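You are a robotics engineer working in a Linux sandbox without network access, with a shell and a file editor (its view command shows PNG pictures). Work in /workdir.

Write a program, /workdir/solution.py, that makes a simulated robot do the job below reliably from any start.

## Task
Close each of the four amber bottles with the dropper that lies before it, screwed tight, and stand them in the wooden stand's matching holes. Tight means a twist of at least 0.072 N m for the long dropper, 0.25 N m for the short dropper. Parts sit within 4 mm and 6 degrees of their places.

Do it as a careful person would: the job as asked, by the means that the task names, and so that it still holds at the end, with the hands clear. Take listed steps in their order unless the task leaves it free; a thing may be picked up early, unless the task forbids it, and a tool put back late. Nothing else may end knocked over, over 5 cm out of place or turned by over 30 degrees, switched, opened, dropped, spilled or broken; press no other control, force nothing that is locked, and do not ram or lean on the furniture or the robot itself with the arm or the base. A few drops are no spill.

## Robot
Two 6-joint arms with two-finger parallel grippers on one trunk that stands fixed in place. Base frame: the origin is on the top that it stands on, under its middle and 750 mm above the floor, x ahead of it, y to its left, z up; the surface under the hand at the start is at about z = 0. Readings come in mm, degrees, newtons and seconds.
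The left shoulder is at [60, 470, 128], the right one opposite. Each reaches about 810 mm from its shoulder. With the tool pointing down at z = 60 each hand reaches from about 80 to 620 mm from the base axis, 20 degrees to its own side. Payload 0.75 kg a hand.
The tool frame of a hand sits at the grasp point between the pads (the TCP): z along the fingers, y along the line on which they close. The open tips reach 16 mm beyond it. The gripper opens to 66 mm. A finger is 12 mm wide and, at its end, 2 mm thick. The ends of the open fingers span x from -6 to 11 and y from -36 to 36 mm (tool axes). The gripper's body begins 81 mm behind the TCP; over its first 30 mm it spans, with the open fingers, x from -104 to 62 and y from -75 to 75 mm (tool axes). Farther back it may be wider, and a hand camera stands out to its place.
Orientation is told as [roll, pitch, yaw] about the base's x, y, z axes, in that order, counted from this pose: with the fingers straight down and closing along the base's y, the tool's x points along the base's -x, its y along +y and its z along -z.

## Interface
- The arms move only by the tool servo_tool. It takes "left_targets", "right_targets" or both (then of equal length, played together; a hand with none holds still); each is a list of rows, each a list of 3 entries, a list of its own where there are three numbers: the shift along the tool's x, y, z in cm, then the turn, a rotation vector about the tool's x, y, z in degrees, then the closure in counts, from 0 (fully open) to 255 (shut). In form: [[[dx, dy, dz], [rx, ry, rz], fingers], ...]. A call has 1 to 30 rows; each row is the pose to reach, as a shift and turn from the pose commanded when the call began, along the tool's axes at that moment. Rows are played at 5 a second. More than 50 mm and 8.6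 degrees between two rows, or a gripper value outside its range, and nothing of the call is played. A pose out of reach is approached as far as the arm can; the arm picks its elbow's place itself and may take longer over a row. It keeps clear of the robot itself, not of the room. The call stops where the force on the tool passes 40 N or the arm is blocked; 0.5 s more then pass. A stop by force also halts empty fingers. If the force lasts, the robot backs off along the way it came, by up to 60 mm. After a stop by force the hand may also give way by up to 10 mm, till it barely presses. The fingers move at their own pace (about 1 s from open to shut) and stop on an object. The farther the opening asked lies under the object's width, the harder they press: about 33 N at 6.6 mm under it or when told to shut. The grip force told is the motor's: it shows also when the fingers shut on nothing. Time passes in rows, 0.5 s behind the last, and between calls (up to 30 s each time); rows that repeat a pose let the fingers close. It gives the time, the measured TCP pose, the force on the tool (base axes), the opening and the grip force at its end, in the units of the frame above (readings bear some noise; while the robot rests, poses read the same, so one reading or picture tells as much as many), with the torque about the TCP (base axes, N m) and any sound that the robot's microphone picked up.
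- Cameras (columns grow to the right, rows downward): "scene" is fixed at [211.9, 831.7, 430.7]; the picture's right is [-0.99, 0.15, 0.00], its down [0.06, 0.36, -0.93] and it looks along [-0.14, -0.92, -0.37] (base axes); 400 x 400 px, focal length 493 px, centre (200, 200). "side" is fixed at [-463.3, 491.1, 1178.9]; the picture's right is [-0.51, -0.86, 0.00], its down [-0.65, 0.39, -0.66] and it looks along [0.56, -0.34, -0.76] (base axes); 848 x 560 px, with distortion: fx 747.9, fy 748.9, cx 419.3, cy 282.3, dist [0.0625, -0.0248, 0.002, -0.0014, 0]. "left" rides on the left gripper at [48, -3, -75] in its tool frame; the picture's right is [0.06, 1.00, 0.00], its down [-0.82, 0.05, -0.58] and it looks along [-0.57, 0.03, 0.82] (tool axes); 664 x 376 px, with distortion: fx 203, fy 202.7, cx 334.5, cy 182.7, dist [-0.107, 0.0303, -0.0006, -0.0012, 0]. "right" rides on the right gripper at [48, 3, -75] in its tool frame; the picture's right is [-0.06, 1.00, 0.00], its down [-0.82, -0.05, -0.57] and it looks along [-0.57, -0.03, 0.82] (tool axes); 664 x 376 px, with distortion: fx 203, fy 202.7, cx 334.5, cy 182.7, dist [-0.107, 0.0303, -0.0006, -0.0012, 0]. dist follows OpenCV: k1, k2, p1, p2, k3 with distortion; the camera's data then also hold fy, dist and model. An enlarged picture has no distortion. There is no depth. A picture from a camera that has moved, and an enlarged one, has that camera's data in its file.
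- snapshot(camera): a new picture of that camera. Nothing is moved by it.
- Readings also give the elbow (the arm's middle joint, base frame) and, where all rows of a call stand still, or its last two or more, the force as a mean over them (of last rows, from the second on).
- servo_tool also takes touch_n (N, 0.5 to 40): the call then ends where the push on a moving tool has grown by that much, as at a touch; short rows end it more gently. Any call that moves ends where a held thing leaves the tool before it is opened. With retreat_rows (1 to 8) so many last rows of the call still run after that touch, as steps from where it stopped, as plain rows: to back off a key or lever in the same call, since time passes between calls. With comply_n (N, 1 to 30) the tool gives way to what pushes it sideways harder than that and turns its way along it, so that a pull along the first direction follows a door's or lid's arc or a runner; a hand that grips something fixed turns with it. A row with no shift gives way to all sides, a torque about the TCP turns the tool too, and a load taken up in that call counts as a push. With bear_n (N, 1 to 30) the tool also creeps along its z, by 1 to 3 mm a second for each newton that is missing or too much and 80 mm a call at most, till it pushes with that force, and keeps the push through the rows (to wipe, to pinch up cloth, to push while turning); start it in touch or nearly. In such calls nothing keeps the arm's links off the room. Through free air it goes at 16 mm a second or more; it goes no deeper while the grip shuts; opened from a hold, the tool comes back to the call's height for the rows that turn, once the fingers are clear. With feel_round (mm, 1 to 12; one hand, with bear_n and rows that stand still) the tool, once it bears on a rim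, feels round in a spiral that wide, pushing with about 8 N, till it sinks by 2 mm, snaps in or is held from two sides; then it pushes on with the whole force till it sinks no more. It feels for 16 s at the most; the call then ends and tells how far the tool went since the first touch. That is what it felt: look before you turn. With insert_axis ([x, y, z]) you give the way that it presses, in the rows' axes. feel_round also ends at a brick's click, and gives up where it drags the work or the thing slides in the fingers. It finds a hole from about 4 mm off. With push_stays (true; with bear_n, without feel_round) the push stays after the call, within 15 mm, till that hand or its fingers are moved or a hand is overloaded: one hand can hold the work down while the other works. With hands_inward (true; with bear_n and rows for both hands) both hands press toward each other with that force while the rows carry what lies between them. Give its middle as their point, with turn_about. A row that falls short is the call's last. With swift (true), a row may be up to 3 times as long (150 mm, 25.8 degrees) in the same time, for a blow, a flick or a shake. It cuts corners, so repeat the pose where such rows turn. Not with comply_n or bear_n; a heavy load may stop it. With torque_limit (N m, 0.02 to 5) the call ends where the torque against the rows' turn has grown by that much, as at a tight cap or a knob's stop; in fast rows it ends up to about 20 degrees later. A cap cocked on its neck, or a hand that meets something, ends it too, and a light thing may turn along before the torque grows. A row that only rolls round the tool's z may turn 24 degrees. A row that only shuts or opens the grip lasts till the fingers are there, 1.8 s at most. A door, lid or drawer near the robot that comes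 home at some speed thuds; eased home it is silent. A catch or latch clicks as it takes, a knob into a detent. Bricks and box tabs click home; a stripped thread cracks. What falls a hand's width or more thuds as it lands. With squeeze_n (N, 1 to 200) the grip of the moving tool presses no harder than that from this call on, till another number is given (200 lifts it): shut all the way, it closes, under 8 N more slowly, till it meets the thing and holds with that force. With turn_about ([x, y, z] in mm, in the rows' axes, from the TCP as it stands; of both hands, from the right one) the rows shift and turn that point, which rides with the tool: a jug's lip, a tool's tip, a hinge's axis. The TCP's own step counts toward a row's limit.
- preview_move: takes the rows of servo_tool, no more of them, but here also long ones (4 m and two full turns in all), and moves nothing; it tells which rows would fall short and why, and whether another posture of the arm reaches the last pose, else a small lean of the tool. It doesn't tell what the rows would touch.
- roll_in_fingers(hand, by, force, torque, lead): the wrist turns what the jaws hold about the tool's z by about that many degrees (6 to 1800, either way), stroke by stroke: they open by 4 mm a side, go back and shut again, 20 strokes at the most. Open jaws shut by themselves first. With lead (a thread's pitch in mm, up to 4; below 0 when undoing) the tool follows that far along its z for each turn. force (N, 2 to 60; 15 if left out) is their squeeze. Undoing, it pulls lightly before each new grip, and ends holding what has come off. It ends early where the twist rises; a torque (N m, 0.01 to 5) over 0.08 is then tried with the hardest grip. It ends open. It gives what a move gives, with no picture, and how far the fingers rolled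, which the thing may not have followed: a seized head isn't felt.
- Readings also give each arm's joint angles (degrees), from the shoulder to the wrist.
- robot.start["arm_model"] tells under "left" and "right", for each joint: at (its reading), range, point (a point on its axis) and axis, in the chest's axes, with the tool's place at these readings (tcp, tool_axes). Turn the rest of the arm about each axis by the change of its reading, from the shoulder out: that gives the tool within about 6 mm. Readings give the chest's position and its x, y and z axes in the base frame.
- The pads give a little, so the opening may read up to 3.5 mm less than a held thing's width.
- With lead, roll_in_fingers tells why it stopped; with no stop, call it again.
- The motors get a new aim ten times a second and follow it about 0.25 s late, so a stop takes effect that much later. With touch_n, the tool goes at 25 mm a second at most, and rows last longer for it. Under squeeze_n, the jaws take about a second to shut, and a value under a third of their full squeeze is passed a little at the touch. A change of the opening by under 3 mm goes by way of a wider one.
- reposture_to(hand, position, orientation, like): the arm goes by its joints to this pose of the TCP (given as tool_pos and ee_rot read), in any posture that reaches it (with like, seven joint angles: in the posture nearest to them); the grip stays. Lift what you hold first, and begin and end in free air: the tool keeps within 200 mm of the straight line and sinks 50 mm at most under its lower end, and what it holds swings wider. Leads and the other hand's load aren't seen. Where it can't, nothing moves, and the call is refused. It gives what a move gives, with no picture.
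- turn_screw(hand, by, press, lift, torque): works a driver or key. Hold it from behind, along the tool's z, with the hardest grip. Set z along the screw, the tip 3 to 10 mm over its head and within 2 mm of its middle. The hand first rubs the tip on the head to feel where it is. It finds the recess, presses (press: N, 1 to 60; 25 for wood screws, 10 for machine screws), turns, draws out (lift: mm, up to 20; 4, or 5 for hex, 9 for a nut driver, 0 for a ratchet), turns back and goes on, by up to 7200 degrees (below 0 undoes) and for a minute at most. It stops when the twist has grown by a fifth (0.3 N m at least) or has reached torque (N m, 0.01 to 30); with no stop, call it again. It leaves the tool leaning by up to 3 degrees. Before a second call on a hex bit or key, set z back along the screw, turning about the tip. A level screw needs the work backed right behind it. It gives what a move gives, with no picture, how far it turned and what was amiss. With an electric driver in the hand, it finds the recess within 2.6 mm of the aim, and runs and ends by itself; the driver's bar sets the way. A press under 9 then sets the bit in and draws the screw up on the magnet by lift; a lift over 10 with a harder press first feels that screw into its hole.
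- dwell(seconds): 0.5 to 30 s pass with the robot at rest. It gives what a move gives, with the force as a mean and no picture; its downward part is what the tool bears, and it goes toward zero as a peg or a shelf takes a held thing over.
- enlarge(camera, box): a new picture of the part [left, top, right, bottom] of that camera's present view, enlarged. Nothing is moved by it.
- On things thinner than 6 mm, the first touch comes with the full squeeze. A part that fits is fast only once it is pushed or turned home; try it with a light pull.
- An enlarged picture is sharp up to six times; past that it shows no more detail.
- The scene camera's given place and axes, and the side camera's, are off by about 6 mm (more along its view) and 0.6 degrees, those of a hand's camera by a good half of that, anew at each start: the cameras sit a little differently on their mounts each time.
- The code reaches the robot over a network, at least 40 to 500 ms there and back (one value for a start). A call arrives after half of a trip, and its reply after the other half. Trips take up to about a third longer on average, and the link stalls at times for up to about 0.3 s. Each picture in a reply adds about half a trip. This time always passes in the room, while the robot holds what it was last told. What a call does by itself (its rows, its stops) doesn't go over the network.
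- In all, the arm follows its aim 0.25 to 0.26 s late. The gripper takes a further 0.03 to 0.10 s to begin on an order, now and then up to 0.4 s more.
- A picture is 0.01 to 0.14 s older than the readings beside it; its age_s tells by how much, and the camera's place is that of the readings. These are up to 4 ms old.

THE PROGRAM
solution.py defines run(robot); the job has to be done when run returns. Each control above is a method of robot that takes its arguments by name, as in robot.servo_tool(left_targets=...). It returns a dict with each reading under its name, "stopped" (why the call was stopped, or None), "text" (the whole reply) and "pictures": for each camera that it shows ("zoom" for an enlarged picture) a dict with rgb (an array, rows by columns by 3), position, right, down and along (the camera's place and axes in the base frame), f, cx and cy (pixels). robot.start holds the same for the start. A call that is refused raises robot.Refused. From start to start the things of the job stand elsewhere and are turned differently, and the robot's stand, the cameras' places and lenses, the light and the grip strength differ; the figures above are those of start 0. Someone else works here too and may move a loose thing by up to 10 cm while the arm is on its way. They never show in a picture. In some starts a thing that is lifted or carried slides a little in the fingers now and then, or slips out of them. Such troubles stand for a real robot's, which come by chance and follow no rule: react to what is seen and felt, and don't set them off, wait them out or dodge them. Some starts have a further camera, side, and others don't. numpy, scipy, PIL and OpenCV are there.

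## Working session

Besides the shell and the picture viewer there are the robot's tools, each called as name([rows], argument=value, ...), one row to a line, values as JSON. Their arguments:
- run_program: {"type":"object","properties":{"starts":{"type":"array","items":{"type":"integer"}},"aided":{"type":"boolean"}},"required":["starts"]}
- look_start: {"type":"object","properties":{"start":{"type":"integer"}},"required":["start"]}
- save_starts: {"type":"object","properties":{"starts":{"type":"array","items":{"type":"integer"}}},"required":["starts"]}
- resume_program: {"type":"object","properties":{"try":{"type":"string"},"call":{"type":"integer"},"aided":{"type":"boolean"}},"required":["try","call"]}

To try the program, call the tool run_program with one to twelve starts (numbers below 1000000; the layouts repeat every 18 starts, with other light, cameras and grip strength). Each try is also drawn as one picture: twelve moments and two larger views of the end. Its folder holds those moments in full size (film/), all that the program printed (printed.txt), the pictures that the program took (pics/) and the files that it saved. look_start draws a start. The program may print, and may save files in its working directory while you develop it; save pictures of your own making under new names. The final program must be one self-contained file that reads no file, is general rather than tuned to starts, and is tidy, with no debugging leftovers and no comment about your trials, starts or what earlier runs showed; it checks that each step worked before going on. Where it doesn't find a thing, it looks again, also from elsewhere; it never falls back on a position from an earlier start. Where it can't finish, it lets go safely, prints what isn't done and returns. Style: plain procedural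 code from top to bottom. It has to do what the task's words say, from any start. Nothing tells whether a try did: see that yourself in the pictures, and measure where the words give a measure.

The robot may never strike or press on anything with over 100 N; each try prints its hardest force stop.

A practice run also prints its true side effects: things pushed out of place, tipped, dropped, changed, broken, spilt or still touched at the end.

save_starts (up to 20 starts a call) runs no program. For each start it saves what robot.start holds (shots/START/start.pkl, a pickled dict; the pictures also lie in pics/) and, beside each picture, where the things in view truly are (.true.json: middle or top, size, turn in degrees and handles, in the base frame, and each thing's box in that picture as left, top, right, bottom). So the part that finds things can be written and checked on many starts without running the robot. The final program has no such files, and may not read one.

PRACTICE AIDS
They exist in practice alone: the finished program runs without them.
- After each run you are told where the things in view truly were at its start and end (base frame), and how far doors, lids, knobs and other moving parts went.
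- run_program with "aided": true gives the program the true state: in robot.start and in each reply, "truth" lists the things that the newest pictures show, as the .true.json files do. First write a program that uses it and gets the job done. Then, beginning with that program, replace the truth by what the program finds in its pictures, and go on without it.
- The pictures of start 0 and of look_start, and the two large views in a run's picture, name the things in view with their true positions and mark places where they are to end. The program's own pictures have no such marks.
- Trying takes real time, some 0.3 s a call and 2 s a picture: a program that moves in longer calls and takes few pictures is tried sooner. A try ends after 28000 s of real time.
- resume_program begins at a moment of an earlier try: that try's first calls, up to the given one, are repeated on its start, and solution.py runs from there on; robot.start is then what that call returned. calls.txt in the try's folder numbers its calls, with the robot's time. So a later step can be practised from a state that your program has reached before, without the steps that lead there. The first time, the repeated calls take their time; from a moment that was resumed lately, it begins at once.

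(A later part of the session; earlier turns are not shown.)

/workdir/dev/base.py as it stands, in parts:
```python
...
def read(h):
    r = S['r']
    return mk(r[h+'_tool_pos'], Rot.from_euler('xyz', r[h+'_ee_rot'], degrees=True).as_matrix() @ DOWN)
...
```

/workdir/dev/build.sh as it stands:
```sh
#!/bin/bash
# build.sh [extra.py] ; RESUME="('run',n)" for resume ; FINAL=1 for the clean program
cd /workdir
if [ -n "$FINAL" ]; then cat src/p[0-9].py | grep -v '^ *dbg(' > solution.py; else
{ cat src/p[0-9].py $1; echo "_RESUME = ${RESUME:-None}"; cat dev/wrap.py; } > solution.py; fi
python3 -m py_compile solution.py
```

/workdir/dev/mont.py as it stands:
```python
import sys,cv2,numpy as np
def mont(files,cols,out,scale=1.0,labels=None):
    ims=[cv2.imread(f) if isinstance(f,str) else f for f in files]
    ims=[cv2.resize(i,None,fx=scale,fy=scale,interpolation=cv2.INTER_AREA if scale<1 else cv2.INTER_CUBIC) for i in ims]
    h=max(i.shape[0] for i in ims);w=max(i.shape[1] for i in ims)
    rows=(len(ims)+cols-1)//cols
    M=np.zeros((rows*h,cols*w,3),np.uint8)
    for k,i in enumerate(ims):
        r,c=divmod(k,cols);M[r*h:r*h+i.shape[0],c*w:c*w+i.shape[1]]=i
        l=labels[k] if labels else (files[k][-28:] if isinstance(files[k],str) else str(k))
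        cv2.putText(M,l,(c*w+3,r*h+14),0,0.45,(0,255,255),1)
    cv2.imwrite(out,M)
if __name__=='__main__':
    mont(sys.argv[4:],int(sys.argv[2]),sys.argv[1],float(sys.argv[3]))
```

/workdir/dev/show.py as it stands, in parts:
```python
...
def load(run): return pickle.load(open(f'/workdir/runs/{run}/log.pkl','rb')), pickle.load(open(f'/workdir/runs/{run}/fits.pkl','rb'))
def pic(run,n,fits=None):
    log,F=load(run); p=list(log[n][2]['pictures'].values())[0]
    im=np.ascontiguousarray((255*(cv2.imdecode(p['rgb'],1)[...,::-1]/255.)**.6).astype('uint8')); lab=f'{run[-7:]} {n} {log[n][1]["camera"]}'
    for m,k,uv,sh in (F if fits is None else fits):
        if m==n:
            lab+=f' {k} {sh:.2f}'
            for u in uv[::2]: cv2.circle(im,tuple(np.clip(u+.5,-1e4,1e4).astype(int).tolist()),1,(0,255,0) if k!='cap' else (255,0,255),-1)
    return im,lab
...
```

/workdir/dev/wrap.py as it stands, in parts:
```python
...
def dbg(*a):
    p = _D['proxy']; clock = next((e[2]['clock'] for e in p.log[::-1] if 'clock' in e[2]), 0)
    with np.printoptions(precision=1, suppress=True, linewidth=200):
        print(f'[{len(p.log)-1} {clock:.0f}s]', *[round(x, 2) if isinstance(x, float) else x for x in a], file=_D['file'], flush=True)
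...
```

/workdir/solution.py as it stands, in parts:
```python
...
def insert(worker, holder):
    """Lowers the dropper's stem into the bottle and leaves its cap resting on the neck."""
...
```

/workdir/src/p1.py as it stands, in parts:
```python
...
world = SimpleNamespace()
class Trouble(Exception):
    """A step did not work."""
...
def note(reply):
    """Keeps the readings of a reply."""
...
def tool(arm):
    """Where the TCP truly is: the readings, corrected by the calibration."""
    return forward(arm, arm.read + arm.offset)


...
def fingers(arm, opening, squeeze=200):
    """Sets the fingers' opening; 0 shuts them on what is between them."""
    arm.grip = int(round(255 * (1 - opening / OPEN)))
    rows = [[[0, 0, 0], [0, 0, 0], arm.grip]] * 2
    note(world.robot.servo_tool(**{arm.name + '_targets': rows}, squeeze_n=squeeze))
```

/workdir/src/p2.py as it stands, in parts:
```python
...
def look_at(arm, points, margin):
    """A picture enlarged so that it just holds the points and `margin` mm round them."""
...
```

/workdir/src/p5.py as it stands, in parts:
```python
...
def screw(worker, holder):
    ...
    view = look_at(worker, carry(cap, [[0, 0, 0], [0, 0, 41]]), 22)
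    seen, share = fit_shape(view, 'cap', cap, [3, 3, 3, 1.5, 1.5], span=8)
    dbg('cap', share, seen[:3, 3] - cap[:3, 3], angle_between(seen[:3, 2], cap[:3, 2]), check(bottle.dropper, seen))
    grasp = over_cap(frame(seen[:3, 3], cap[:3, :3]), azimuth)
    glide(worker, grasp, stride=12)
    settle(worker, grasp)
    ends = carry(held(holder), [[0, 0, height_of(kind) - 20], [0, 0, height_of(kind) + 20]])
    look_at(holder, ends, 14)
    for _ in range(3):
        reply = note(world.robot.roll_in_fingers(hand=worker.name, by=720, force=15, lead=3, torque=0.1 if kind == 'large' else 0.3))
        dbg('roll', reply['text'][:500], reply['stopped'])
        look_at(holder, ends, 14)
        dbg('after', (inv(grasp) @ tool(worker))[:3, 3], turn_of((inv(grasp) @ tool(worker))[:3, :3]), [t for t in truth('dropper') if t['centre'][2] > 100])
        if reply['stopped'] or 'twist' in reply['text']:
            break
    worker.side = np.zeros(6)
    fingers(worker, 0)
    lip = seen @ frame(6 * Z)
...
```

View /workdir/pics/m1.png

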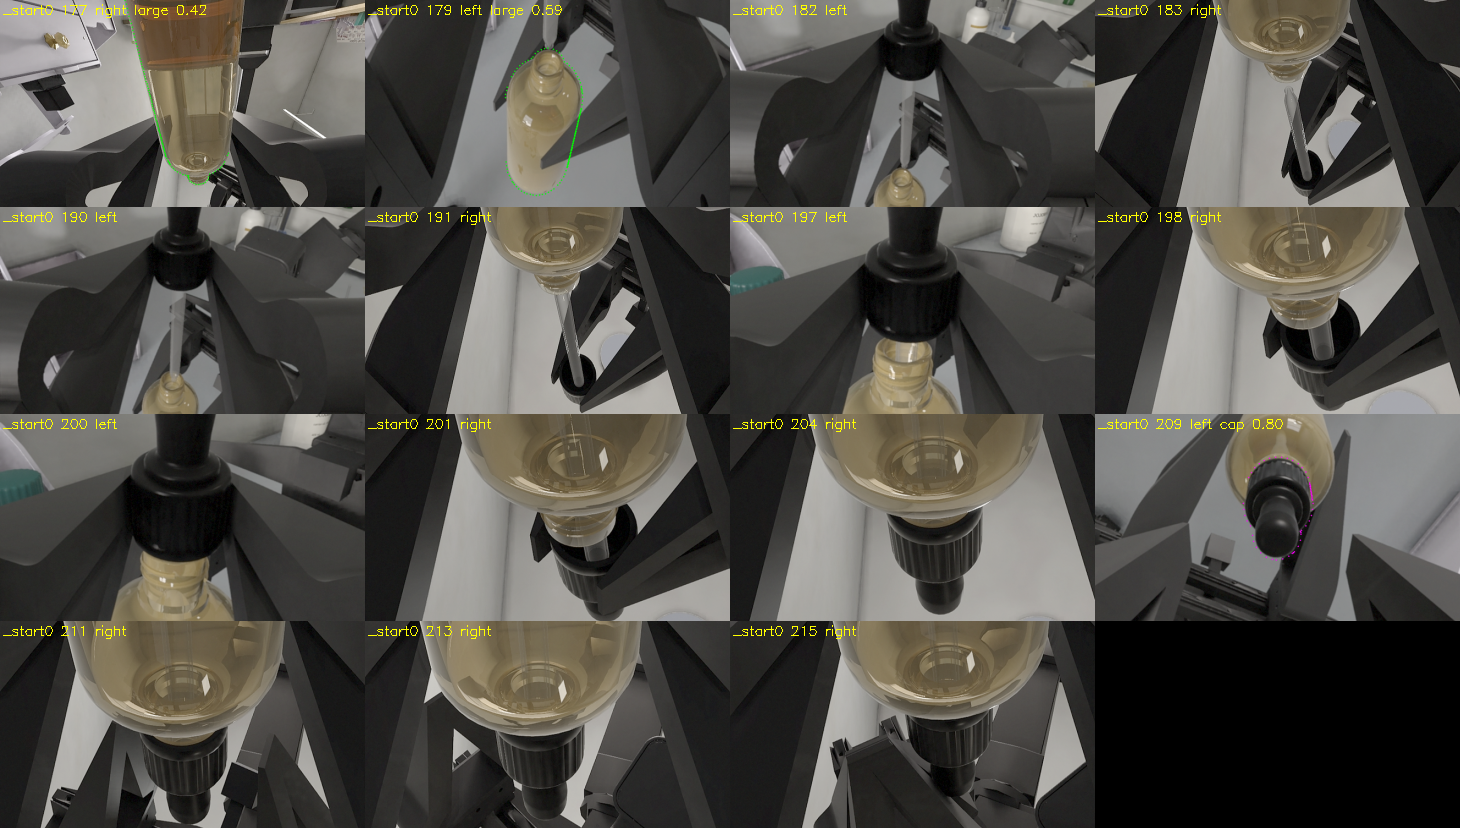

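```bash
cd /workdir; cat > /tmp/a.py <<'E'
import pickle,numpy as np
np.set_printoptions(precision=1,suppress=True,linewidth=200)
log=pickle.load(open(f'runs/008_start0/log.pkl','rb'))
for n in range(161,173):
    name,kw,r=log[n]
    if name=='servo_tool':
        rows=kw['left_targets']
        print(n,r['clock'],len(rows),np.array(rows[-1][0])*10,r['left_tool_pos'],r['left_contact_force'],r['left_gripper_width'],r['left_grasp_force'],(r['stopped'] or '')[:20])
seen={}
for e in log[:125]:
    for t in e[2].get('truth') or []:
        if 'dropper' in t['name'] and 'bottle' not in t['name']: seen[t['name'],tuple(t['centre'])]=t
for t in seen.values(): print(t)
print(log[204][2]['truth'][4]); print([t for t in log[213][2]['truth'] if 'long' in t['name']])
E
python3 /tmp/a.py; cat runs/008_start0/printed.txt | tail -20 | cut -c1-300; ls dev; python3 dev/show.py 008_start0 128,135,139,142,144,154,159,164,172 3 0.6
```

```text
161 277.4 4 [-8.   1.1 31.5] [139.6, 244.2, 39.2] [0.2, -0.9, 3.2] 38.2 0.0 
162 278.6 3 [ 0.3 -0.9 -2.8] [140.6, 245.3, 38.2] [2.1, -6.3, -0.3] 38.2 0.1 
164 280.4 5 [ 0.5  1.9 28.1] [140.2, 243.8, 17.7] [-1.1, 5.8, 30.4] 38.0 0.0 
165 281.4 3 [-0.3  1.1  3.9] [140.2, 243.9, 17.9] [-0.4, 1.5, 4.1] 38.1 0.1 stopped in row 2 (le
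166 282.7 3 [-0.2  4.3  7.3] [140.3, 243.4, 17.8] [-1.5, 3.9, 29.0] 38.9 2.1 
167 283.7 3 [0.  1.6 4. ] [140.4, 242.3, 18.1] [-0.3, -1.9, -0.9] 39.4 0.0 stopped in row 3 (le
168 285.0 3 [-0.2  5.9  7.5] [140.4, 243.4, 18.2] [-1.3, 1.9, 30.4] 38.1 2.5 
169 286.2 3 [-0.1  1.6  4.3] [140.4, 243.5, 18.3] [0.7, 1.6, 4.6] 37.9 1.4 stopped in row 3 (le
170 287.6 2 [0 0 0] [139.6, 243.3, 18.0] [-1.0, 1.8, 1.5] 19.5 33.0 
171 289.6 7 [  1.3  -1.4 -84.6] [139.8, 246.1, 98.0] [-0.2, -0.3, -5.4] 19.5 32.9 
{'name': 'long dropper', 'centre': [172.0, 251.0, 8.0], 'size': [21.0, 21.0, 129.0], 'yaw': -80.0, 'tilt': 85, 'foot_top_z': [-12.0, 28.0]}
{'name': 'short dropper', 'centre': [193.0, 118.0, 10.0], 'size': [21.0, 21.0, 76.0], 'yaw': -137.0, 'tilt': 90, 'foot_top_z': [-4.0, 25.0]}
{'name': 'short dropper', 'centre': [294.0, 105.0, 10.0], 'size': [21.0, 21.0, 75.0], 'yaw': -108.0, 'tilt': 90, 'foot_top_z': [-4.0, 25.0]}
{'name': 'short dropper', 'centre': [183.0, -111.0, 10.0], 'size': [21.0, 21.0, 75.0], 'yaw': -111.0, 'tilt': 90, 'foot_top_z': [-4.0, 25.0]}
{'name': 'long dropper', 'centre': [258.0, 47.0, 154.0], 'size': [21.0, 21.0, 129.0], 'yaw': 72.0, 'tilt': 1, 'foot_top_z': [89.0, 218.0]}
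[{'name': 'long dropper', 'centre': [260.0, 46.0, 148.0], 'size': [21.0, 21.0, 129.0], 'yaw': 34.0, 'tilt': 2, 'foot_top_z': [83.0, 213.0]}]
Traceback (most recent call last):
  File "solution.py", line 1224, in run
    try: _run0(p)
         ~~~~~^^^
  File "solution.py", line 1153, in run
    screw(worker, holder)
    ~~~~~^^^^^^^^^^^^^^^^
  File "solution.py", line 1086, in screw
    check_grip(worker)
    ~~~~~~~~~~^^^^^^^^
  File "solution.py", line 885, in check_grip
    raise Trouble(f'the {arm.name} hand lost the {lost.kind}')
<run_path>.Trouble: the left hand lost the large

a2.py
a3.py
a4.py
a5.py
a6.py
a7.py
a8.py
a9.py
base.py
build.sh
dump.py
e2.py
e3.py
e4.py
fing.pkl
fits.pkl
lag.py
lag2.py
lay.py
lay2.py
layouts.pkl
model.pkl
mont.py
obs.pkl
order_views.py
replay.py
show.py
sim_views.py
t1.py
t2.py
t3.py
vis.py
wrap.py
```

View /workdir/pics/m1.png

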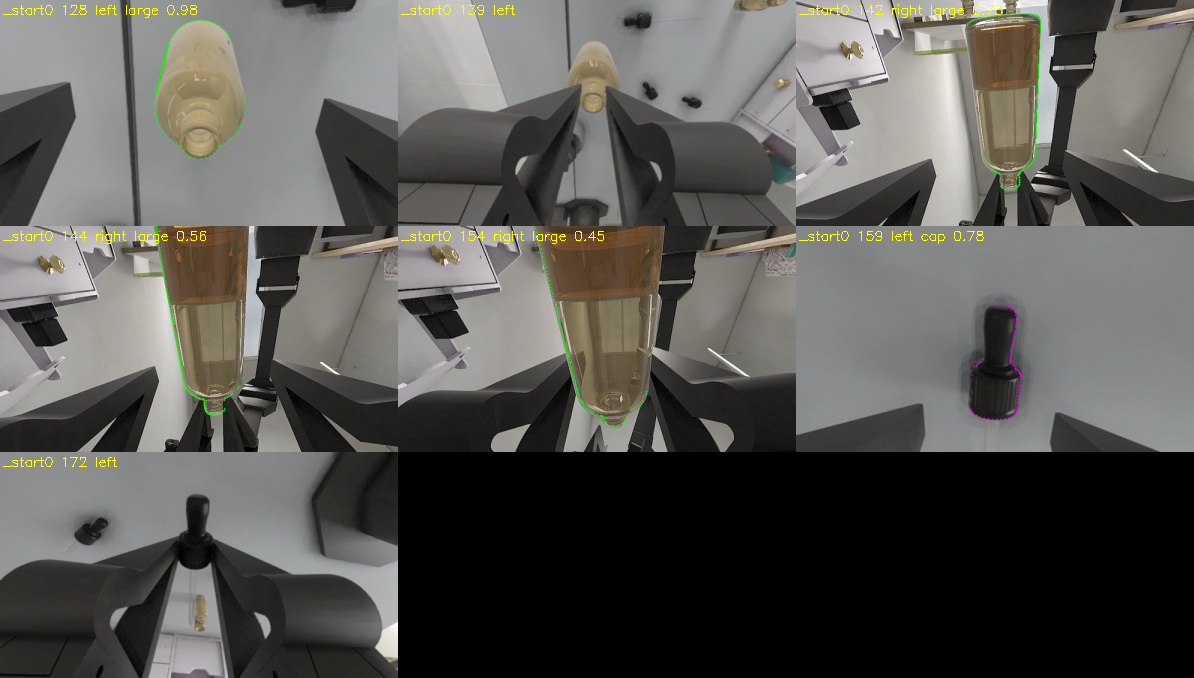

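```bash
cd /workdir; cp -r src /tmp/src008; cat > dev/x1.py <<'E'

def _state(tag, reply, worker, holder):
    T = {t['name']: t for t in reply.get('truth') or [] if t['centre'][2] > 90}
    b = [t for k, t in T.items() if 'bottle' in k]; d = [t for k, t in T.items() if 'bottle' not in k]
    rel = (((b[0]['yaw'] - d[0]['yaw']) % 360), d[0]['centre'][2] - b[0]['centre'][2], d[0]['tilt'], b[0]['yaw']) if b and d else None
    extra = [l for l in reply['text'].split('\n') if not l.startswith(('left_', 'right_', 'chest', 'clock', 'stops so', 'truth'))]
    dbg(tag, 'q6 %.1f' % worker.read[5], 'tq', reply[worker.name + '_torque'][2], reply[holder.name + '_torque'][2], 'F', reply[worker.name + '_contact_force'],
        'w', worker.width, reply[worker.name + '_grasp_force'], 'z %.1f %.1f' % (tool(worker)[2, 3], tool(holder)[2, 3]), rel, str(extra)[:150] if extra else '')

def _roll(worker, holder, angle, step, tag, **opt):
    n = int(np.ceil(abs(angle) / step))
    rows = [[[0, 0, 0], [0, 0, angle * (i + 1) / n], worker.grip] for i in range(n)]
    reply = note(world.robot.servo_tool(**{worker.name + '_targets': rows}, **opt))
    _state(tag, reply, worker, holder); return reply

def thread_test(worker, holder, ends):
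    _roll(worker, holder, -150 - worker.read[5], 20, 'back')
    fingers(worker, 0, 6)
    for i in range(2):
        for k in range(6): _roll(worker, holder, 48, 16, 'sq6')
        look_at(holder, ends, 14)
        fingers(worker, 34)
        _roll(worker, holder, -150 - worker.read[5], 20, 'back')
        fingers(worker, 0, 6)
    for sq in (6, 9, 12, 16, 20, 26, 33, 200):
        fingers(worker, 0, sq)
        _roll(worker, holder, 16, 4, 'sq%d' % sq)
        _roll(worker, holder, 16, 8, 'sq%d' % sq)
    look_at(holder, ends, 14)
    raise Trouble('end')
E
python3 - <<'E'
s=open('/workdir/src/p5.py').read()
s=s.replace("    for _ in range(3):\n        reply = note(world.robot.roll","    thread_test(worker, holder, ends)\n    for _ in range(3):\n        reply = note(world.robot.roll")
open('/workdir/src/p5.py','w').write(s)
E
RESUME="('008_start0',211)" dev/build.sh dev/x1.py; sed -n '208,214p' runs/008_start0/calls.txt | cut -c1-200
```

```text
208 342.0 s servo_tool
209 342.1 s enlarge
210 344.2 s servo_tool
211 344.3 s enlarge
212 412.4 s roll_in_fingers
213 412.5 s enlarge
214 445.5 s roll_in_fingers
```

resume_program(try="008_start0", call=211, aided=true)

```text
start 0: the program ran to its end; ended at 437 s after 47 calls; force stops 3, the hardest at 48 N; side effects: bottle large is still touched; bottle large/cap is still touched; picture: runs/009_start0/film.png
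truly, at the start (base frame, mm): large dropper bottle middle [65.0, 204.0, 56.0], turned -177.0 degrees; slim dropper bottle middle [284.0, 280.0, 29.0], turned -142.0 degrees; squat dropper bottle middle [217.0, 357.0, 28.0], turned -135.0 degrees; squat dropper bottle middle [132.0, 9.0, 28.0], turned 111.0 degrees; long dropper middle [172.0, 251.0, 8.0], turned -80.0 degrees; short dropper middle [193.0, 118.0, 10.0], turned -137.0 degrees; short dropper middle [294.0, 105.0, 10.0], turned -108.0 degrees; short dropper middle [183.0, -111.0, 10.0], turned -111.0 degrees; oil pump middle [512.0, -520.0, 183.0], slid to -0.0 (shut 0.0, open 15.0); jojoba pump bottle middle [525.0, -520.0, 80.0], turned -90.0 degrees; small beaker middle [350.0, -550.0, 34.0], turned -60.0 degrees; wooden bottle stand middle [350.0, -360.0, 12.0], turned -90.0 degrees; small funnel middle [448.0, -653.0, 25.0], turned -50.0 degrees; glass stirring rod middle [215.0, -500.0, 3.0], turned -82.0 degrees; perfume cap middle [463.0, 184.0, 159.0], turned -82.0 degrees; large beaker middle [540.0, -685.0, 48.0], turned 110.0 degrees
truly, at the end (base frame, mm): large dropper bottle middle [259.0, 52.0, 130.0], turned -159.0 degrees; slim dropper bottle middle [284.0, 280.0, 29.0], turned -142.0 degrees; squat dropper bottle middle [217.0, 357.0, 28.0], turned -135.0 degrees; squat dropper bottle middle [132.0, 9.0, 28.0], turned 111.0 degrees; long dropper middle [244.0, 30.0, 161.0], turned 13.0 degrees; short dropper middle [193.0, 118.0, 10.0], turned -137.0 degrees; short dropper middle [294.0, 105.0, 10.0], turned -108.0 degrees; short dropper middle [183.0, -111.0, 10.0], turned -111.0 degrees; deodorant cap middle [459.0, 8.0, 100.0], turned -94.0 degrees; roll-on deodorant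 middle [459.0, 8.0, 57.0], turned -94.0 degrees; perfume cap middle [463.0, 184.0, 159.0], turned -82.0 degrees; perfume bottle middle [463.0, 184.0, 111.0], turned -82.0 degrees; organiser lid middle [493.0, 168.0, 121.0], turned to -0.0 degrees (shut 0.0, open 67.0); organiser top drawer middle [496.0, 169.0, 80.0], slid to 0.0 (shut 0.0, open 140.0); organiser bottom drawer middle [495.0, 169.0, 23.0], slid to 0.0 (shut 0.0, open 140.0); make-up organiser middle [504.0, 168.0, 129.0], turned -90.0 degrees
truly, parts that move: oil pump slides from 0 (shut) to 15 (open) mm: -0 at the start, -0 to -0 on the way, -0 at the end; organiser lid turns from 0 (shut) to 67 (open) degrees: -0 at the start, -0 to -0 on the way, -0 at the end; swivel mirror turns from 0 (shut) to 180 (open) degrees: 124.1 at the start, 124.1 to 124.1 on the way, 124.1 at the end; organiser top drawer slides from 0 (shut) to 140 (open) mm: 0 at the start, 0 to 0 on the way, 0 at the end; organiser bottom drawer slides from 0 (shut) to 140 (open) mm: 0 at the start, 0 to 0 on the way, 0 at the end
Traceback (most recent call last):
  File "solution.py", line 1255, in run
    try: _run0(p)
         ~~~~~^^^
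  File "solution.py", line 1154, in run
    screw(worker, holder)
    ~~~~~^^^^^^^^^^^^^^^^
  File "solution.py", line 1074, in screw
    thread_test(worker, holder, ends)
    ~~~~~~~~~~~^^^^^^^^^^^^^^^^^^^^^^
  File "solution.py", line 1191, in thread_test
    raise Trouble('end')
<run_path>.Trouble: end
```

```bash
cd /workdir; sed -n '/back/,/Traceb/p' runs/009_start0/dbg.txt | cut -c1-200; python3 dev/show.py 009_start0 211-260 4 0.55
```

```text
[212 374s] back q6 -149.3 tq 0.03 -0.04 F [-0.3, 1.5, -1.8] w 38.3 0.0 z 208.4 145.2 (188.0, 31.0, 80, -159.0) ["left joints allow a turn about the tool's z of: [320.0, -20.0]"]
[214 378s] sq6 q6 -102.1 tq -0.01 0.0 F [-0.8, 2.7, -2.3] w 0.0 16.3 z 208.8 145.5 (188.0, 31.0, 80, -159.0) ["left joints allow a turn about the tool's z of: [270.0, -70.0]"]
[215 380s] sq6 q6 -54.2 tq -0.02 0.01 F [1.0, -0.3, -0.4] w 0.0 16.3 z 209.0 145.6 (188.0, 31.0, 80, -159.0) ["left joints allow a turn about the tool's z of: [220.0, -120.0]"]
[216 381s] sq6 q6 -6.2 tq -0.02 -0.03 F [0.9, -2.7, 1.8] w 0.0 16.5 z 209.2 145.7 (188.0, 31.0, 80, -159.0) ["left joints allow a turn about the tool's z of: [180.0, -170.0]"]
[217 383s] sq6 q6 41.6 tq 0.01 0.03 F [0.4, 0.1, -0.7] w 0.0 16.1 z 209.2 145.7 (188.0, 31.0, 80, -159.0) ["left joints allow a turn about the tool's z of: [130.0, -210.0]"]
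[218 384s] sq6 q6 90.1 tq -0.02 0.02 F [1.8, -3.9, 0.8] w 0.0 16.7 z 209.3 145.7 (188.0, 31.0, 80, -159.0) ["left joints allow a turn about the tool's z of: [80.0, -260.0]"]
[219 385s] sq6 q6 137.9 tq 0.0 0.0 F [-1.1, 0.4, -2.0] w 0.0 15.7 z 209.4 145.8 (188.0, 31.0, 80, -159.0) ["left joints allow a turn about the tool's z of: [30.0, -310.0]"]
[222 390s] back q6 -149.5 tq 0.03 0.01 F [0.6, -1.2, 1.0] w 33.9 0.0 z 209.9 146.0 (188.0, 31.0, 80, -159.0) ["left joints allow a turn about the tool's z of: [320.0, -20.0]"]
[224 394s] sq6 q6 -102.2 tq 0.05 -0.02 F [0.9, -2.5, -0.2] w 0.0 0.0 z 210.0 146.2 (188.0, 31.0, 80, -159.0) ["left joints allow a turn about the tool's z of: [270.0, -70.0]"]
[225 396s] sq6 q6 -53.9 tq 0.0 -0.02 F [-1.1, 1.0, -2.0] w 0.0 0.1 z 210.0 146.3 (188.0, 31.0, 80, -159.0) ["left joints allow a turn about the tool's z of: [220.0, -120.0]"]
[226 397s] sq6 q6 -6.3 tq 0.0 -0.01 F [-0.6, 1.2, -1.1] w 0.0 0.1 z 210.1 146.3 (188.0, 31.0, 80, -159.0) ["left joints allow a turn about the tool's z of: [180.0, -170.0]"]
[227 398s] sq6 q6 41.7 tq 0.01 0.0 F [0.5, -2.0, -0.4] w 0.0 0.1 z 209.5 146.3 (188.0, 31.0, 80, -159.0) ["left joints allow a turn about the tool's z of: [130.0, -210.0]"]
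[228 399s] sq6 q6 90.0 tq -0.01 -0.02 F [-1.2, 3.2, -2.2] w 0.0 0.0 z 209.3 146.4 (188.0, 31.0, 80, -159.0) ["left joints allow a turn about the tool's z of: [80.0, -260.0]"]
[229 400s] sq6 q6 137.9 tq -0.02 0.0 F [-2.0, 4.5, -2.9] w 0.0 0.2 z 209.4 146.4 (188.0, 31.0, 80, -159.0) ["left joints allow a turn about the tool's z of: [30.0, -310.0]"]
[232 406s] back q6 -149.4 tq 0.03 -0.01 F [-0.6, 1.3, -0.3] w 34.1 0.1 z 210.4 146.6 (188.0, 31.0, 80, -159.0) ["left joints allow a turn about the tool's z of: [320.0, -20.0]"]
[235 411s] sq6 q6 -134.3 tq 0.01 0.01 F [1.1, -1.9, 0.6] w 0.0 0.0 z 210.4 146.7 (188.0, 31.0, 80, -159.0) ["left joints allow a turn about the tool's z of: [300.0, -40.0]"]
[236 412s] sq6 q6 -118.5 tq 0.0 0.01 F [1.3, -2.7, 1.7] w 0.0 0.1 z 210.4 146.7 (188.0, 31.0, 80, -159.0) ["left joints allow a turn about the tool's z of: [290.0, -50.0]"]
[238 415s] sq9 q6 -102.3 tq -0.03 0.02 F [0.8, -2.4, 0.4] w 0.0 0.1 z 210.3 146.8 (188.0, 31.0, 80, -159.0) ["left joints allow a turn about the tool's z of: [270.0, -70.0]"]
[239 416s] sq9 q6 -86.4 tq 0.02 -0.03 F [2.0, -3.9, 2.8] w 0.0 0.0 z 210.3 146.8 (188.0, 31.0, 80, -159.0) ["left joints allow a turn about the tool's z of: [260.0, -90.0]"]
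[241 418s] sq12 q6 -70.1 tq -0.01 -0.01 F [-0.8, 0.1, -1.8] w 0.0 0.0 z 210.2 146.8 (188.0, 31.0, 80, -159.0) ["left joints allow a turn about the tool's z of: [240.0, -100.0]"]
[242 419s] sq12 q6 -54.2 tq 0.01 -0.01 F [-1.6, 2.1, -2.8] w 0.0 0.0 z 210.3 147.1 (188.0, 31.0, 80, -159.0) ["left joints allow a turn about the tool's z of: [220.0, -120.0]"]
[244 422s] sq16 q6 -38.1 tq 0.02 0.0 F [0.2, 0.0, 0.1] w 0.0 0.0 z 210.4 147.1 (188.0, 31.0, 80, -159.0) ["left joints allow a turn about the tool's z of: [210.0, -130.0]"]
[245 423s] sq16 q6 -22.0 tq -0.01 -0.01 F [0.1, -1.8, 0.4] w 0.0 0.0 z 210.4 147.1 (188.0, 31.0, 80, -159.0) ["left joints allow a turn about the tool's z of: [190.0, -150.0]"]
[247 425s] sq20 q6 -6.4 tq -0.02 0.03 F [1.7, -2.4, 0.8] w 0.0 0.1 z 210.3 147.2 (188.0, 31.0, 80, -159.0) ["left joints allow a turn about the tool's z of: [180.0, -170.0]"]
[248 426s] sq20 q6 9.7 tq -0.01 0.04 F [1.3, -3.0, 2.4] w 0.0 0.0 z 210.2 147.2 (188.0, 30.0, 80, -159.0) ["left joints allow a turn about the tool's z of: [160.0, -180.0]"]
[250 429s] sq26 q6 25.9 tq 0.01 0.02 F [0.9, -1.5, -0.1] w 0.0 0.0 z 210.1 147.2 (188.0, 30.0, 80, -159.0) ["left joints allow a turn about the tool's z of: [140.0, -200.0]"]
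[251 430s] sq26 q6 41.7 tq -0.01 -0.01 F [1.8, -3.6, 2.7] w 0.0 0.0 z 210.1 147.2 (188.0, 31.0, 80, -159.0) ["left joints allow a turn about the tool's z of: [130.0, -210.0]"]
[253 432s] sq33 q6 57.9 tq 0.03 -0.03 F [-1.1, 0.8, -1.1] w 0.0 0.2 z 210.1 147.2 (188.0, 31.0, 80, -159.0) ["left joints allow a turn about the tool's z of: [110.0, -230.0]"]
[254 433s] sq33 q6 73.9 tq 0.0 -0.03 F [0.1, -2.2, 1.4] w 0.0 0.0 z 210.1 147.3 (188.0, 31.0, 80, -159.0) ["left joints allow a turn about the tool's z of: [100.0, -250.0]"]
[256 436s] sq200 q6 89.7 tq 0.02 -0.04 F [-2.4, 4.9, -4.0] w 0.0 0.1 z 210.2 147.3 (188.0, 31.0, 80, -159.0) ["left joints allow a turn about the tool's z of: [80.0, -260.0]"]
[257 437s] sq200 q6 105.7 tq -0.02 -0.02 F [-0.2, -0.8, 0.9] w 0.0 0.0 z 210.3 147.3 (188.0, 31.0, 80, -159.0) ["left joints allow a turn about the tool's z of: [60.0, -280.0]"]
[258 437s] Traceback (most recent call last):
```

View /workdir/pics/m1.png

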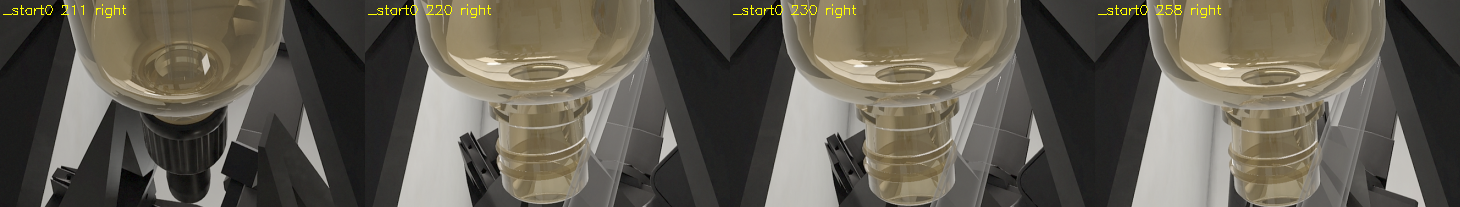

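```bash
cd /workdir; cp /tmp/src008/p5.py src/p5.py
python3 dev/show.py 008_start0 182,183,008_start4:129,130,008_start16:$(grep -m1 'gap 93' runs/008_start16/dbg.txt | sed 's/\[\([0-9]*\) .*/\1/' | awk '{print $1"-"$1+1}') 2 1.0
```

```text
(no output)
```

View /workdir/pics/m1.png

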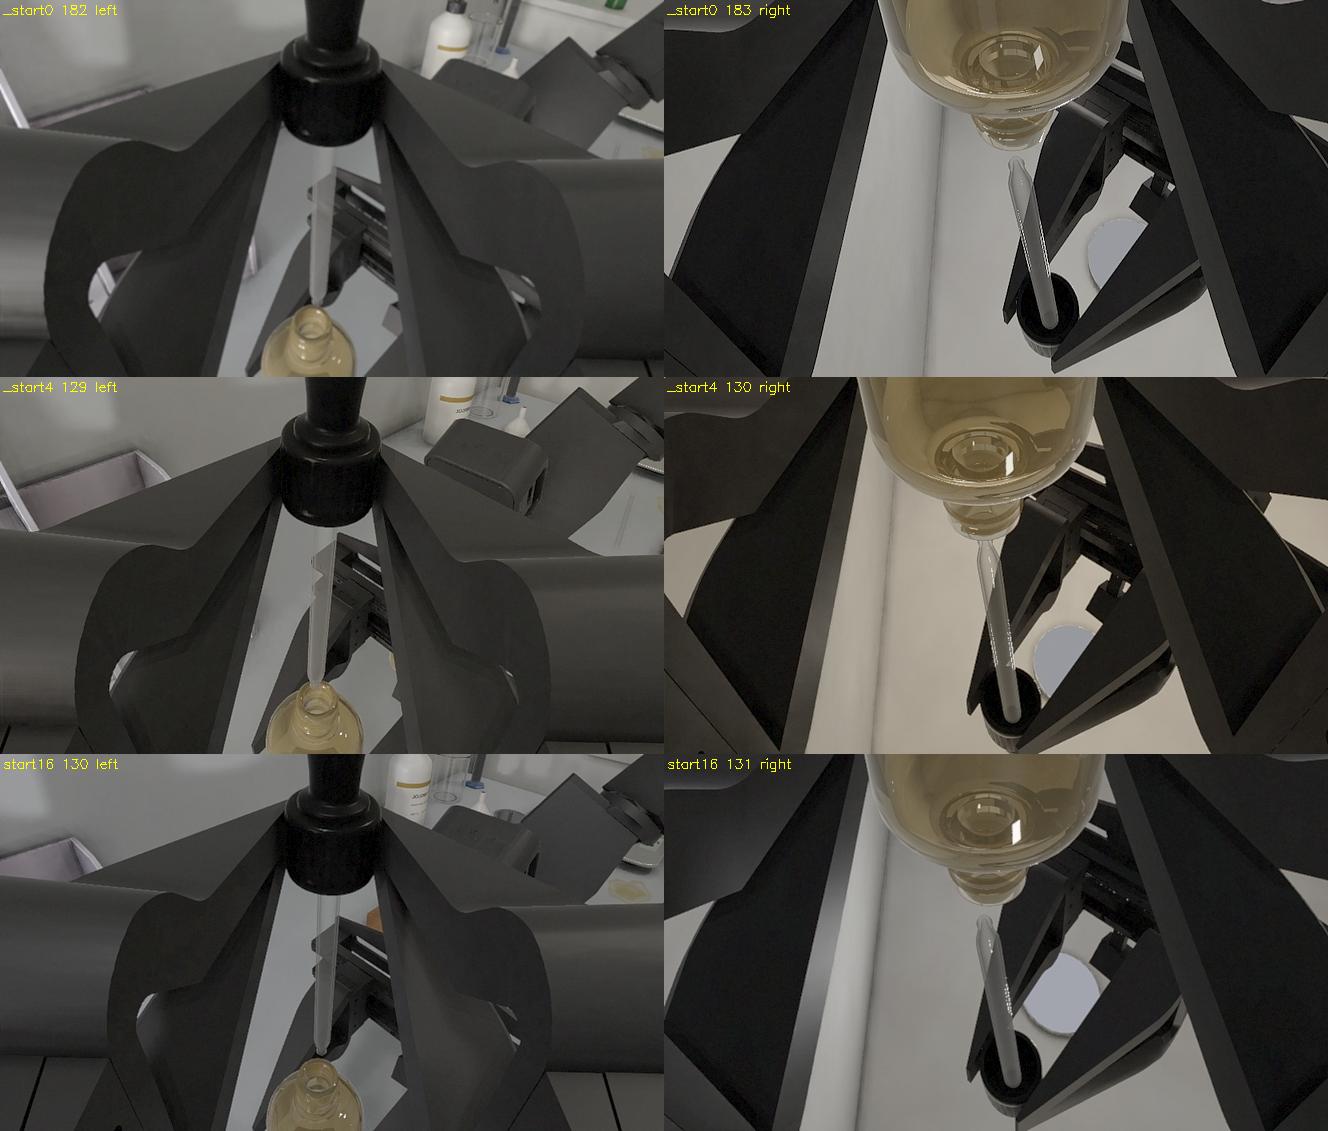

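```bash
cd /workdir; sed -n '1,/=====/p' runs/008_start0/dbg.txt | cut -c1-170 | grep -v -e stem -e slimmish; cat dev/a9.py | head -40
```

```text
[23 38s] fingers [-5.7  2.8  2.1  0.1  0.  -0.4] 0.94
[44 74s] fingers [-2.3 -1.7  2.  -0.2  0.   0. ] 0.87
[47 88s] inspect left small [213.7 358.7  24.9] [215.1 357.1  28.4] 0.79 <squat err [-1.9  0.1  0.1] tilt 0.4/0>
[49 90s] inspect left small [281.2 281.1  26.6] [281.8 280.   29.6] 0.75 <slim  err [-2.2 -0.   0.6] tilt 0.6/0>
[51 93s] inspect left cap [126.5 245.1   8.2] [129.1 241.7   8.1] 0.35 <long  err [-4.  -9.6 -0.1] tilt 89.7/85 az -0.5/10.0>
[53 95s] inspect left large [ 61.5 204.5  54.5] [ 61.6 203.4  55.9] 1.0 <large err [-3.4 -0.6 -0.1] tilt 0.9/0>
[56 97s] inspect left cap [178.9 128.5   7.1] [180.3 126.6   8. ] 0.6 <short err [-4.3 -0.5 -3. ] tilt 85.6/90 az -47.4/-47.0>
[59 99s] inspect left cap [277.8 108.9   7.8] [279.4 107.8   6.8] 0.77 <short err [-3.5 -1.2 -4.4] tilt 84.6/90 az -19.6/-18.0>
[61 102s] inspect left small [127.8  10.   25.3] [128.7   8.3  28.6] 0.92 <squat err [-3.3 -0.7  0.4] tilt 0.3/0>
[65 110s] inspect right cap [ 166.4 -106.5    7.3] [ 169.9 -101.8    7.1] 0.58 <short err [-1.9  5.1 -2.6] tilt 91.6/90 az -20.5/-21.0>
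[67 112s] inspect right cap [ 200.9 -128.1    8. ] [ 182.  -108.3   10.7] 0.21 <short err [-12.9   2.1   0.9] tilt 91.1/90 az -176.9/-21.0>
[69 114s] inspect right cap [ 37.6 -14.6   8. ] [23.8  9.2 11.1] 0.12 <short err [-159.7  108.3    1.1] tilt 89.6/90 az -92.5/-21.0>
[72 122s] inspect left cap [ 36.7 131.    8. ] [  9.5 119.7  10.5] 0.18 <short err [-185.4   14.     0.4] tilt 89.8/90 az 98.8/-47.0>
[94 161s] fingers [-5.8  2.8  2.1  0.2 -0.1 -0.4] 0.85
[115 196s] fingers [-2.3 -1.7  2.  -0.2  0.   0. ] 0.91
[118 212s] inspect left cap [126.2 244.3   8.4] [128.8 243.4   5.9] 0.78 <long  err [-4.7 -2.2 -2.1] tilt 89.9/85 az 8.0/10.0>
[122 218s] stand [ 346.8 -360.6   -0.4] 89.99 656
[122 218s] ===== 0 large
import sys; sys.path.insert(0,'dev')
from vis import *
from mont import mont
obs=pickle.load(open('dev/fing.pkl','rb'))
def model(m,w):
    xa,xb,z,k1,k2,m2,t=m
    P=[];N=[]
    for s in(-1,1):
        y=s*w/2
        segs=[((xa,y,z),(xb,y,z)),((xb,y,z),(xb-k1*20,y,z-20)),((xa+k2*14,y+s*(t+m2*14),z-14),(xa,y+s*t,z))]
        for a,b in segs:
            a=np.array(a);b=np.array(b)
            for u in np.linspace(.12,.88,12): P.append(a+(b-a)*u); N.append((b-a)*s)
    return np.array(P),np.array(N)
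def project(p,M,P): return proj(p,ap(inv(M),P))
def search(p,uv,n,reach):
    F=np.log(cv2.GaussianBlur(p['rgb'].astype(np.float32).mean(2),(0,0),.8)+8)
    s=np.arange(-reach,reach+.1,.5); Q=uv[:,None]+n[:,None]*s[None,:,None]
    f=map_coordinates(F,[Q[...,1],Q[...,0]],order=1,mode='nearest'); g=np.maximum(np.gradient(f,axis=1),0)
    k=g.argmax(1); w=g**2*(abs(s[None]-s[k][:,None])<=2)+1e-12
    return (w*s).sum(1)/w.sum(1)
m=np.array([6,-6,16,.2,.2,.4,2.]); T=np.zeros((len(obs),3))
for reach in(30,20,10,6,4,3):
    D=[]
    for (h,p,M,w),t in zip(obs,T):
        Mt=M.copy();Mt[:3,3]+=t; P,N=model(m,w); uv=project(p,Mt,P); d=project(p,Mt,P+.01*N)-uv; n=np.c_[-d[:,1],d[:,0]]; n/=np.linalg.norm(n,axis=1)[:,None]
        D.append((uv+n*search(p,uv,n,reach)[:,None],n))
    def res(x):
        r=[]
        for (h,p,M,w),t,(tg,n) in zip(obs,x[7:].reshape(-1,3),D):
            Mt=M.copy();Mt[:3,3]+=t; r.append(((project(p,Mt,model(x[:7],w)[0])-tg)*n).sum(1))
        return np.r_[np.concatenate(r),x[7:]/4,(x[0]+x[1])*10,(x[2]-16)*10]
    x=least_squares(res,np.r_[m,T.ravel()],loss='cauchy',f_scale=max(.5,reach/8)).x; m=x[:7];T=x[7:].reshape(-1,3)
    print(reach,m.round(3),np.median(abs(res(x))).round(2))
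print(T.round(1),T.mean(0).round(2),T.std(0).round(2))
ims=[]
for (h,p,M,w),t in list(zip(obs,T))[2:8]:
    Mt=M.copy();Mt[:3,3]+=t; im=(255*(p['rgb'][...,::-1]/255.)**.6).astype('uint8').copy()
    for u in project(p,Mt,model(m,w)[0]): cv2.circle(im,(int(u[0]+.5),int(u[1]+.5)),1,(0,255,0),-1)
    ims.append(im[100:])
```

```bash
cd /workdir; python3 dev/show.py 008_start0 51,55,58,64,117,159,008_start4:103 3 0.75
```

```text
(no output)
```

View /workdir/pics/m1.png

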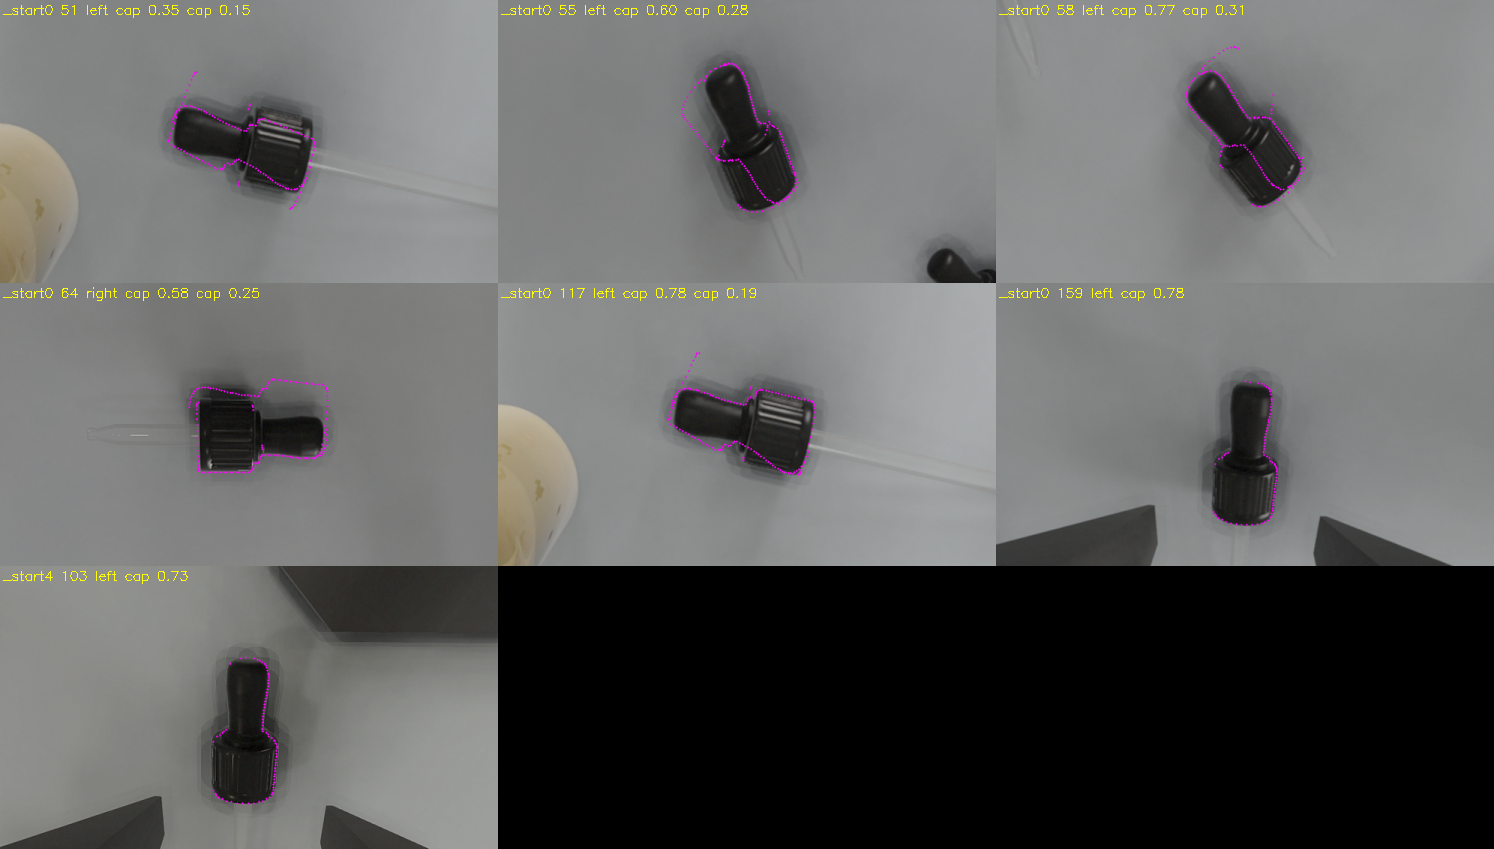

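```bash
cd /workdir; cat > dev/off.py <<'E'
# off.py: offline access to calibrated views of a run.  G,views = load(run)
import sys,pickle,io,contextlib,os,numpy as np,cv2
np.set_printoptions(precision=1,suppress=True,linewidth=200)
def program():
    G={'__name__':'sol'}; exec(compile(open('/workdir/solution.py').read(),'solution.py','exec'),G); return G
def load(run,G=None,upto=44):
    G=G or program(); log=pickle.load(open(f'/workdir/runs/{run}/log.pkl','rb'))
    G['_D']['proxy']=p=G['_Proxy'](None,log,upto); G['_D']['file']=io.StringIO()
    cache=f'/workdir/runs/{run}/world.pkl'; W=G['world']
    if os.path.exists(cache): W.__dict__.update(pickle.load(open(cache,'rb'))); W.robot=p
    else:
        G['get_ready'](p); G['survey']()
        for a in W.arms: a.views=None
        pickle.dump({k:v for k,v in W.__dict__.items() if k!='robot'},open(cache,'wb'))
    G['_D']['file']=None; G['_D']['fits']=[]
    return G,log
def at(G,log,n):
    "state after call n; returns the view if it is a picture"
    G['_D']['proxy'].log=log[:n+1]
    G['note'](next(e[2] for e in log[n::-1] if 'left_ee_rot' in e[2]))
    return G['view_of'](n) if log[n][0]=='enlarge' else None
def draw(v,*sets):
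    im=np.ascontiguousarray((255*(v.rgb[...,::-1]/255.)**.6).astype('uint8'))
    for uv,c in zip(sets,[(0,255,0),(255,0,255),(0,255,255),(255,255,0)]):
        for u in np.atleast_2d(uv): cv2.circle(im,tuple(np.clip(u+.5,-1e4,1e4).astype(int).tolist()),1,c,-1)
    return im
def outline(G,v,kind,pose):
    P=G['contour'](kind,(np.linalg.inv(pose)@v.pose)[:3,3])[0]; return G['pixels'](v,G['carry'](pose,P))[::3]
E
sed -i 's/for u in uv\[::2\]/for u in uv[::3]/' dev/show.py
dev/build.sh; cat > /tmp/a.py <<'E'
import sys; sys.path.insert(0,'dev')
from off import *
import glob
out=[]
for run in ['007_start1','007_start10','007_start14','007_start17','007_start3','007_start7','008_start0','008_start4','008_start16']:
    try: G,log=load(run)
    except BaseException as e: print(run,'fail',e); continue
    F=pickle.load(open(f'runs/{run}/fits.pkl','rb'))
    ns=sorted({f[0] for f in F if f[1]=='cap'})
    T=[t for t in G['all_truth']('dropper') if 'bottle' not in t['name'] and t['centre'][2]<14]
    for n in ns:
        v=at(G,log,n); c=G['on_level'](v,np.array(v.bright.shape[::-1])/2,10)
        def mid(t): return np.array(t['centre'])-(t['size'][2]/2-25.6)*G['turn']((t['yaw']+90)*G['Z'])[:,0]
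        t=min(T,key=lambda t:np.linalg.norm((mid(t)-c)[:2]))
        if np.linalg.norm((mid(t)-c)[:2])<20: out.append((run,n,v,t,mid(t)))
    print(run,len(out))
pickle.dump(out,open('/tmp/caps.pkl','wb'))
E
time python3 /tmp/a.py; ls -la /tmp/caps.pkl
```

```text
007_start1 fail list index out of range
007_start10 4
007_start14 4
007_start17 8
007_start3 8
007_start7 8
008_start0 14
008_start4 19
008_start16 24
-rw-r--r-- 1 agent agent 90145316 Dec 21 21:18 /tmp/caps.pkl
real	3m35.933s
user	4m36.393s
sys	0m2.018s
```

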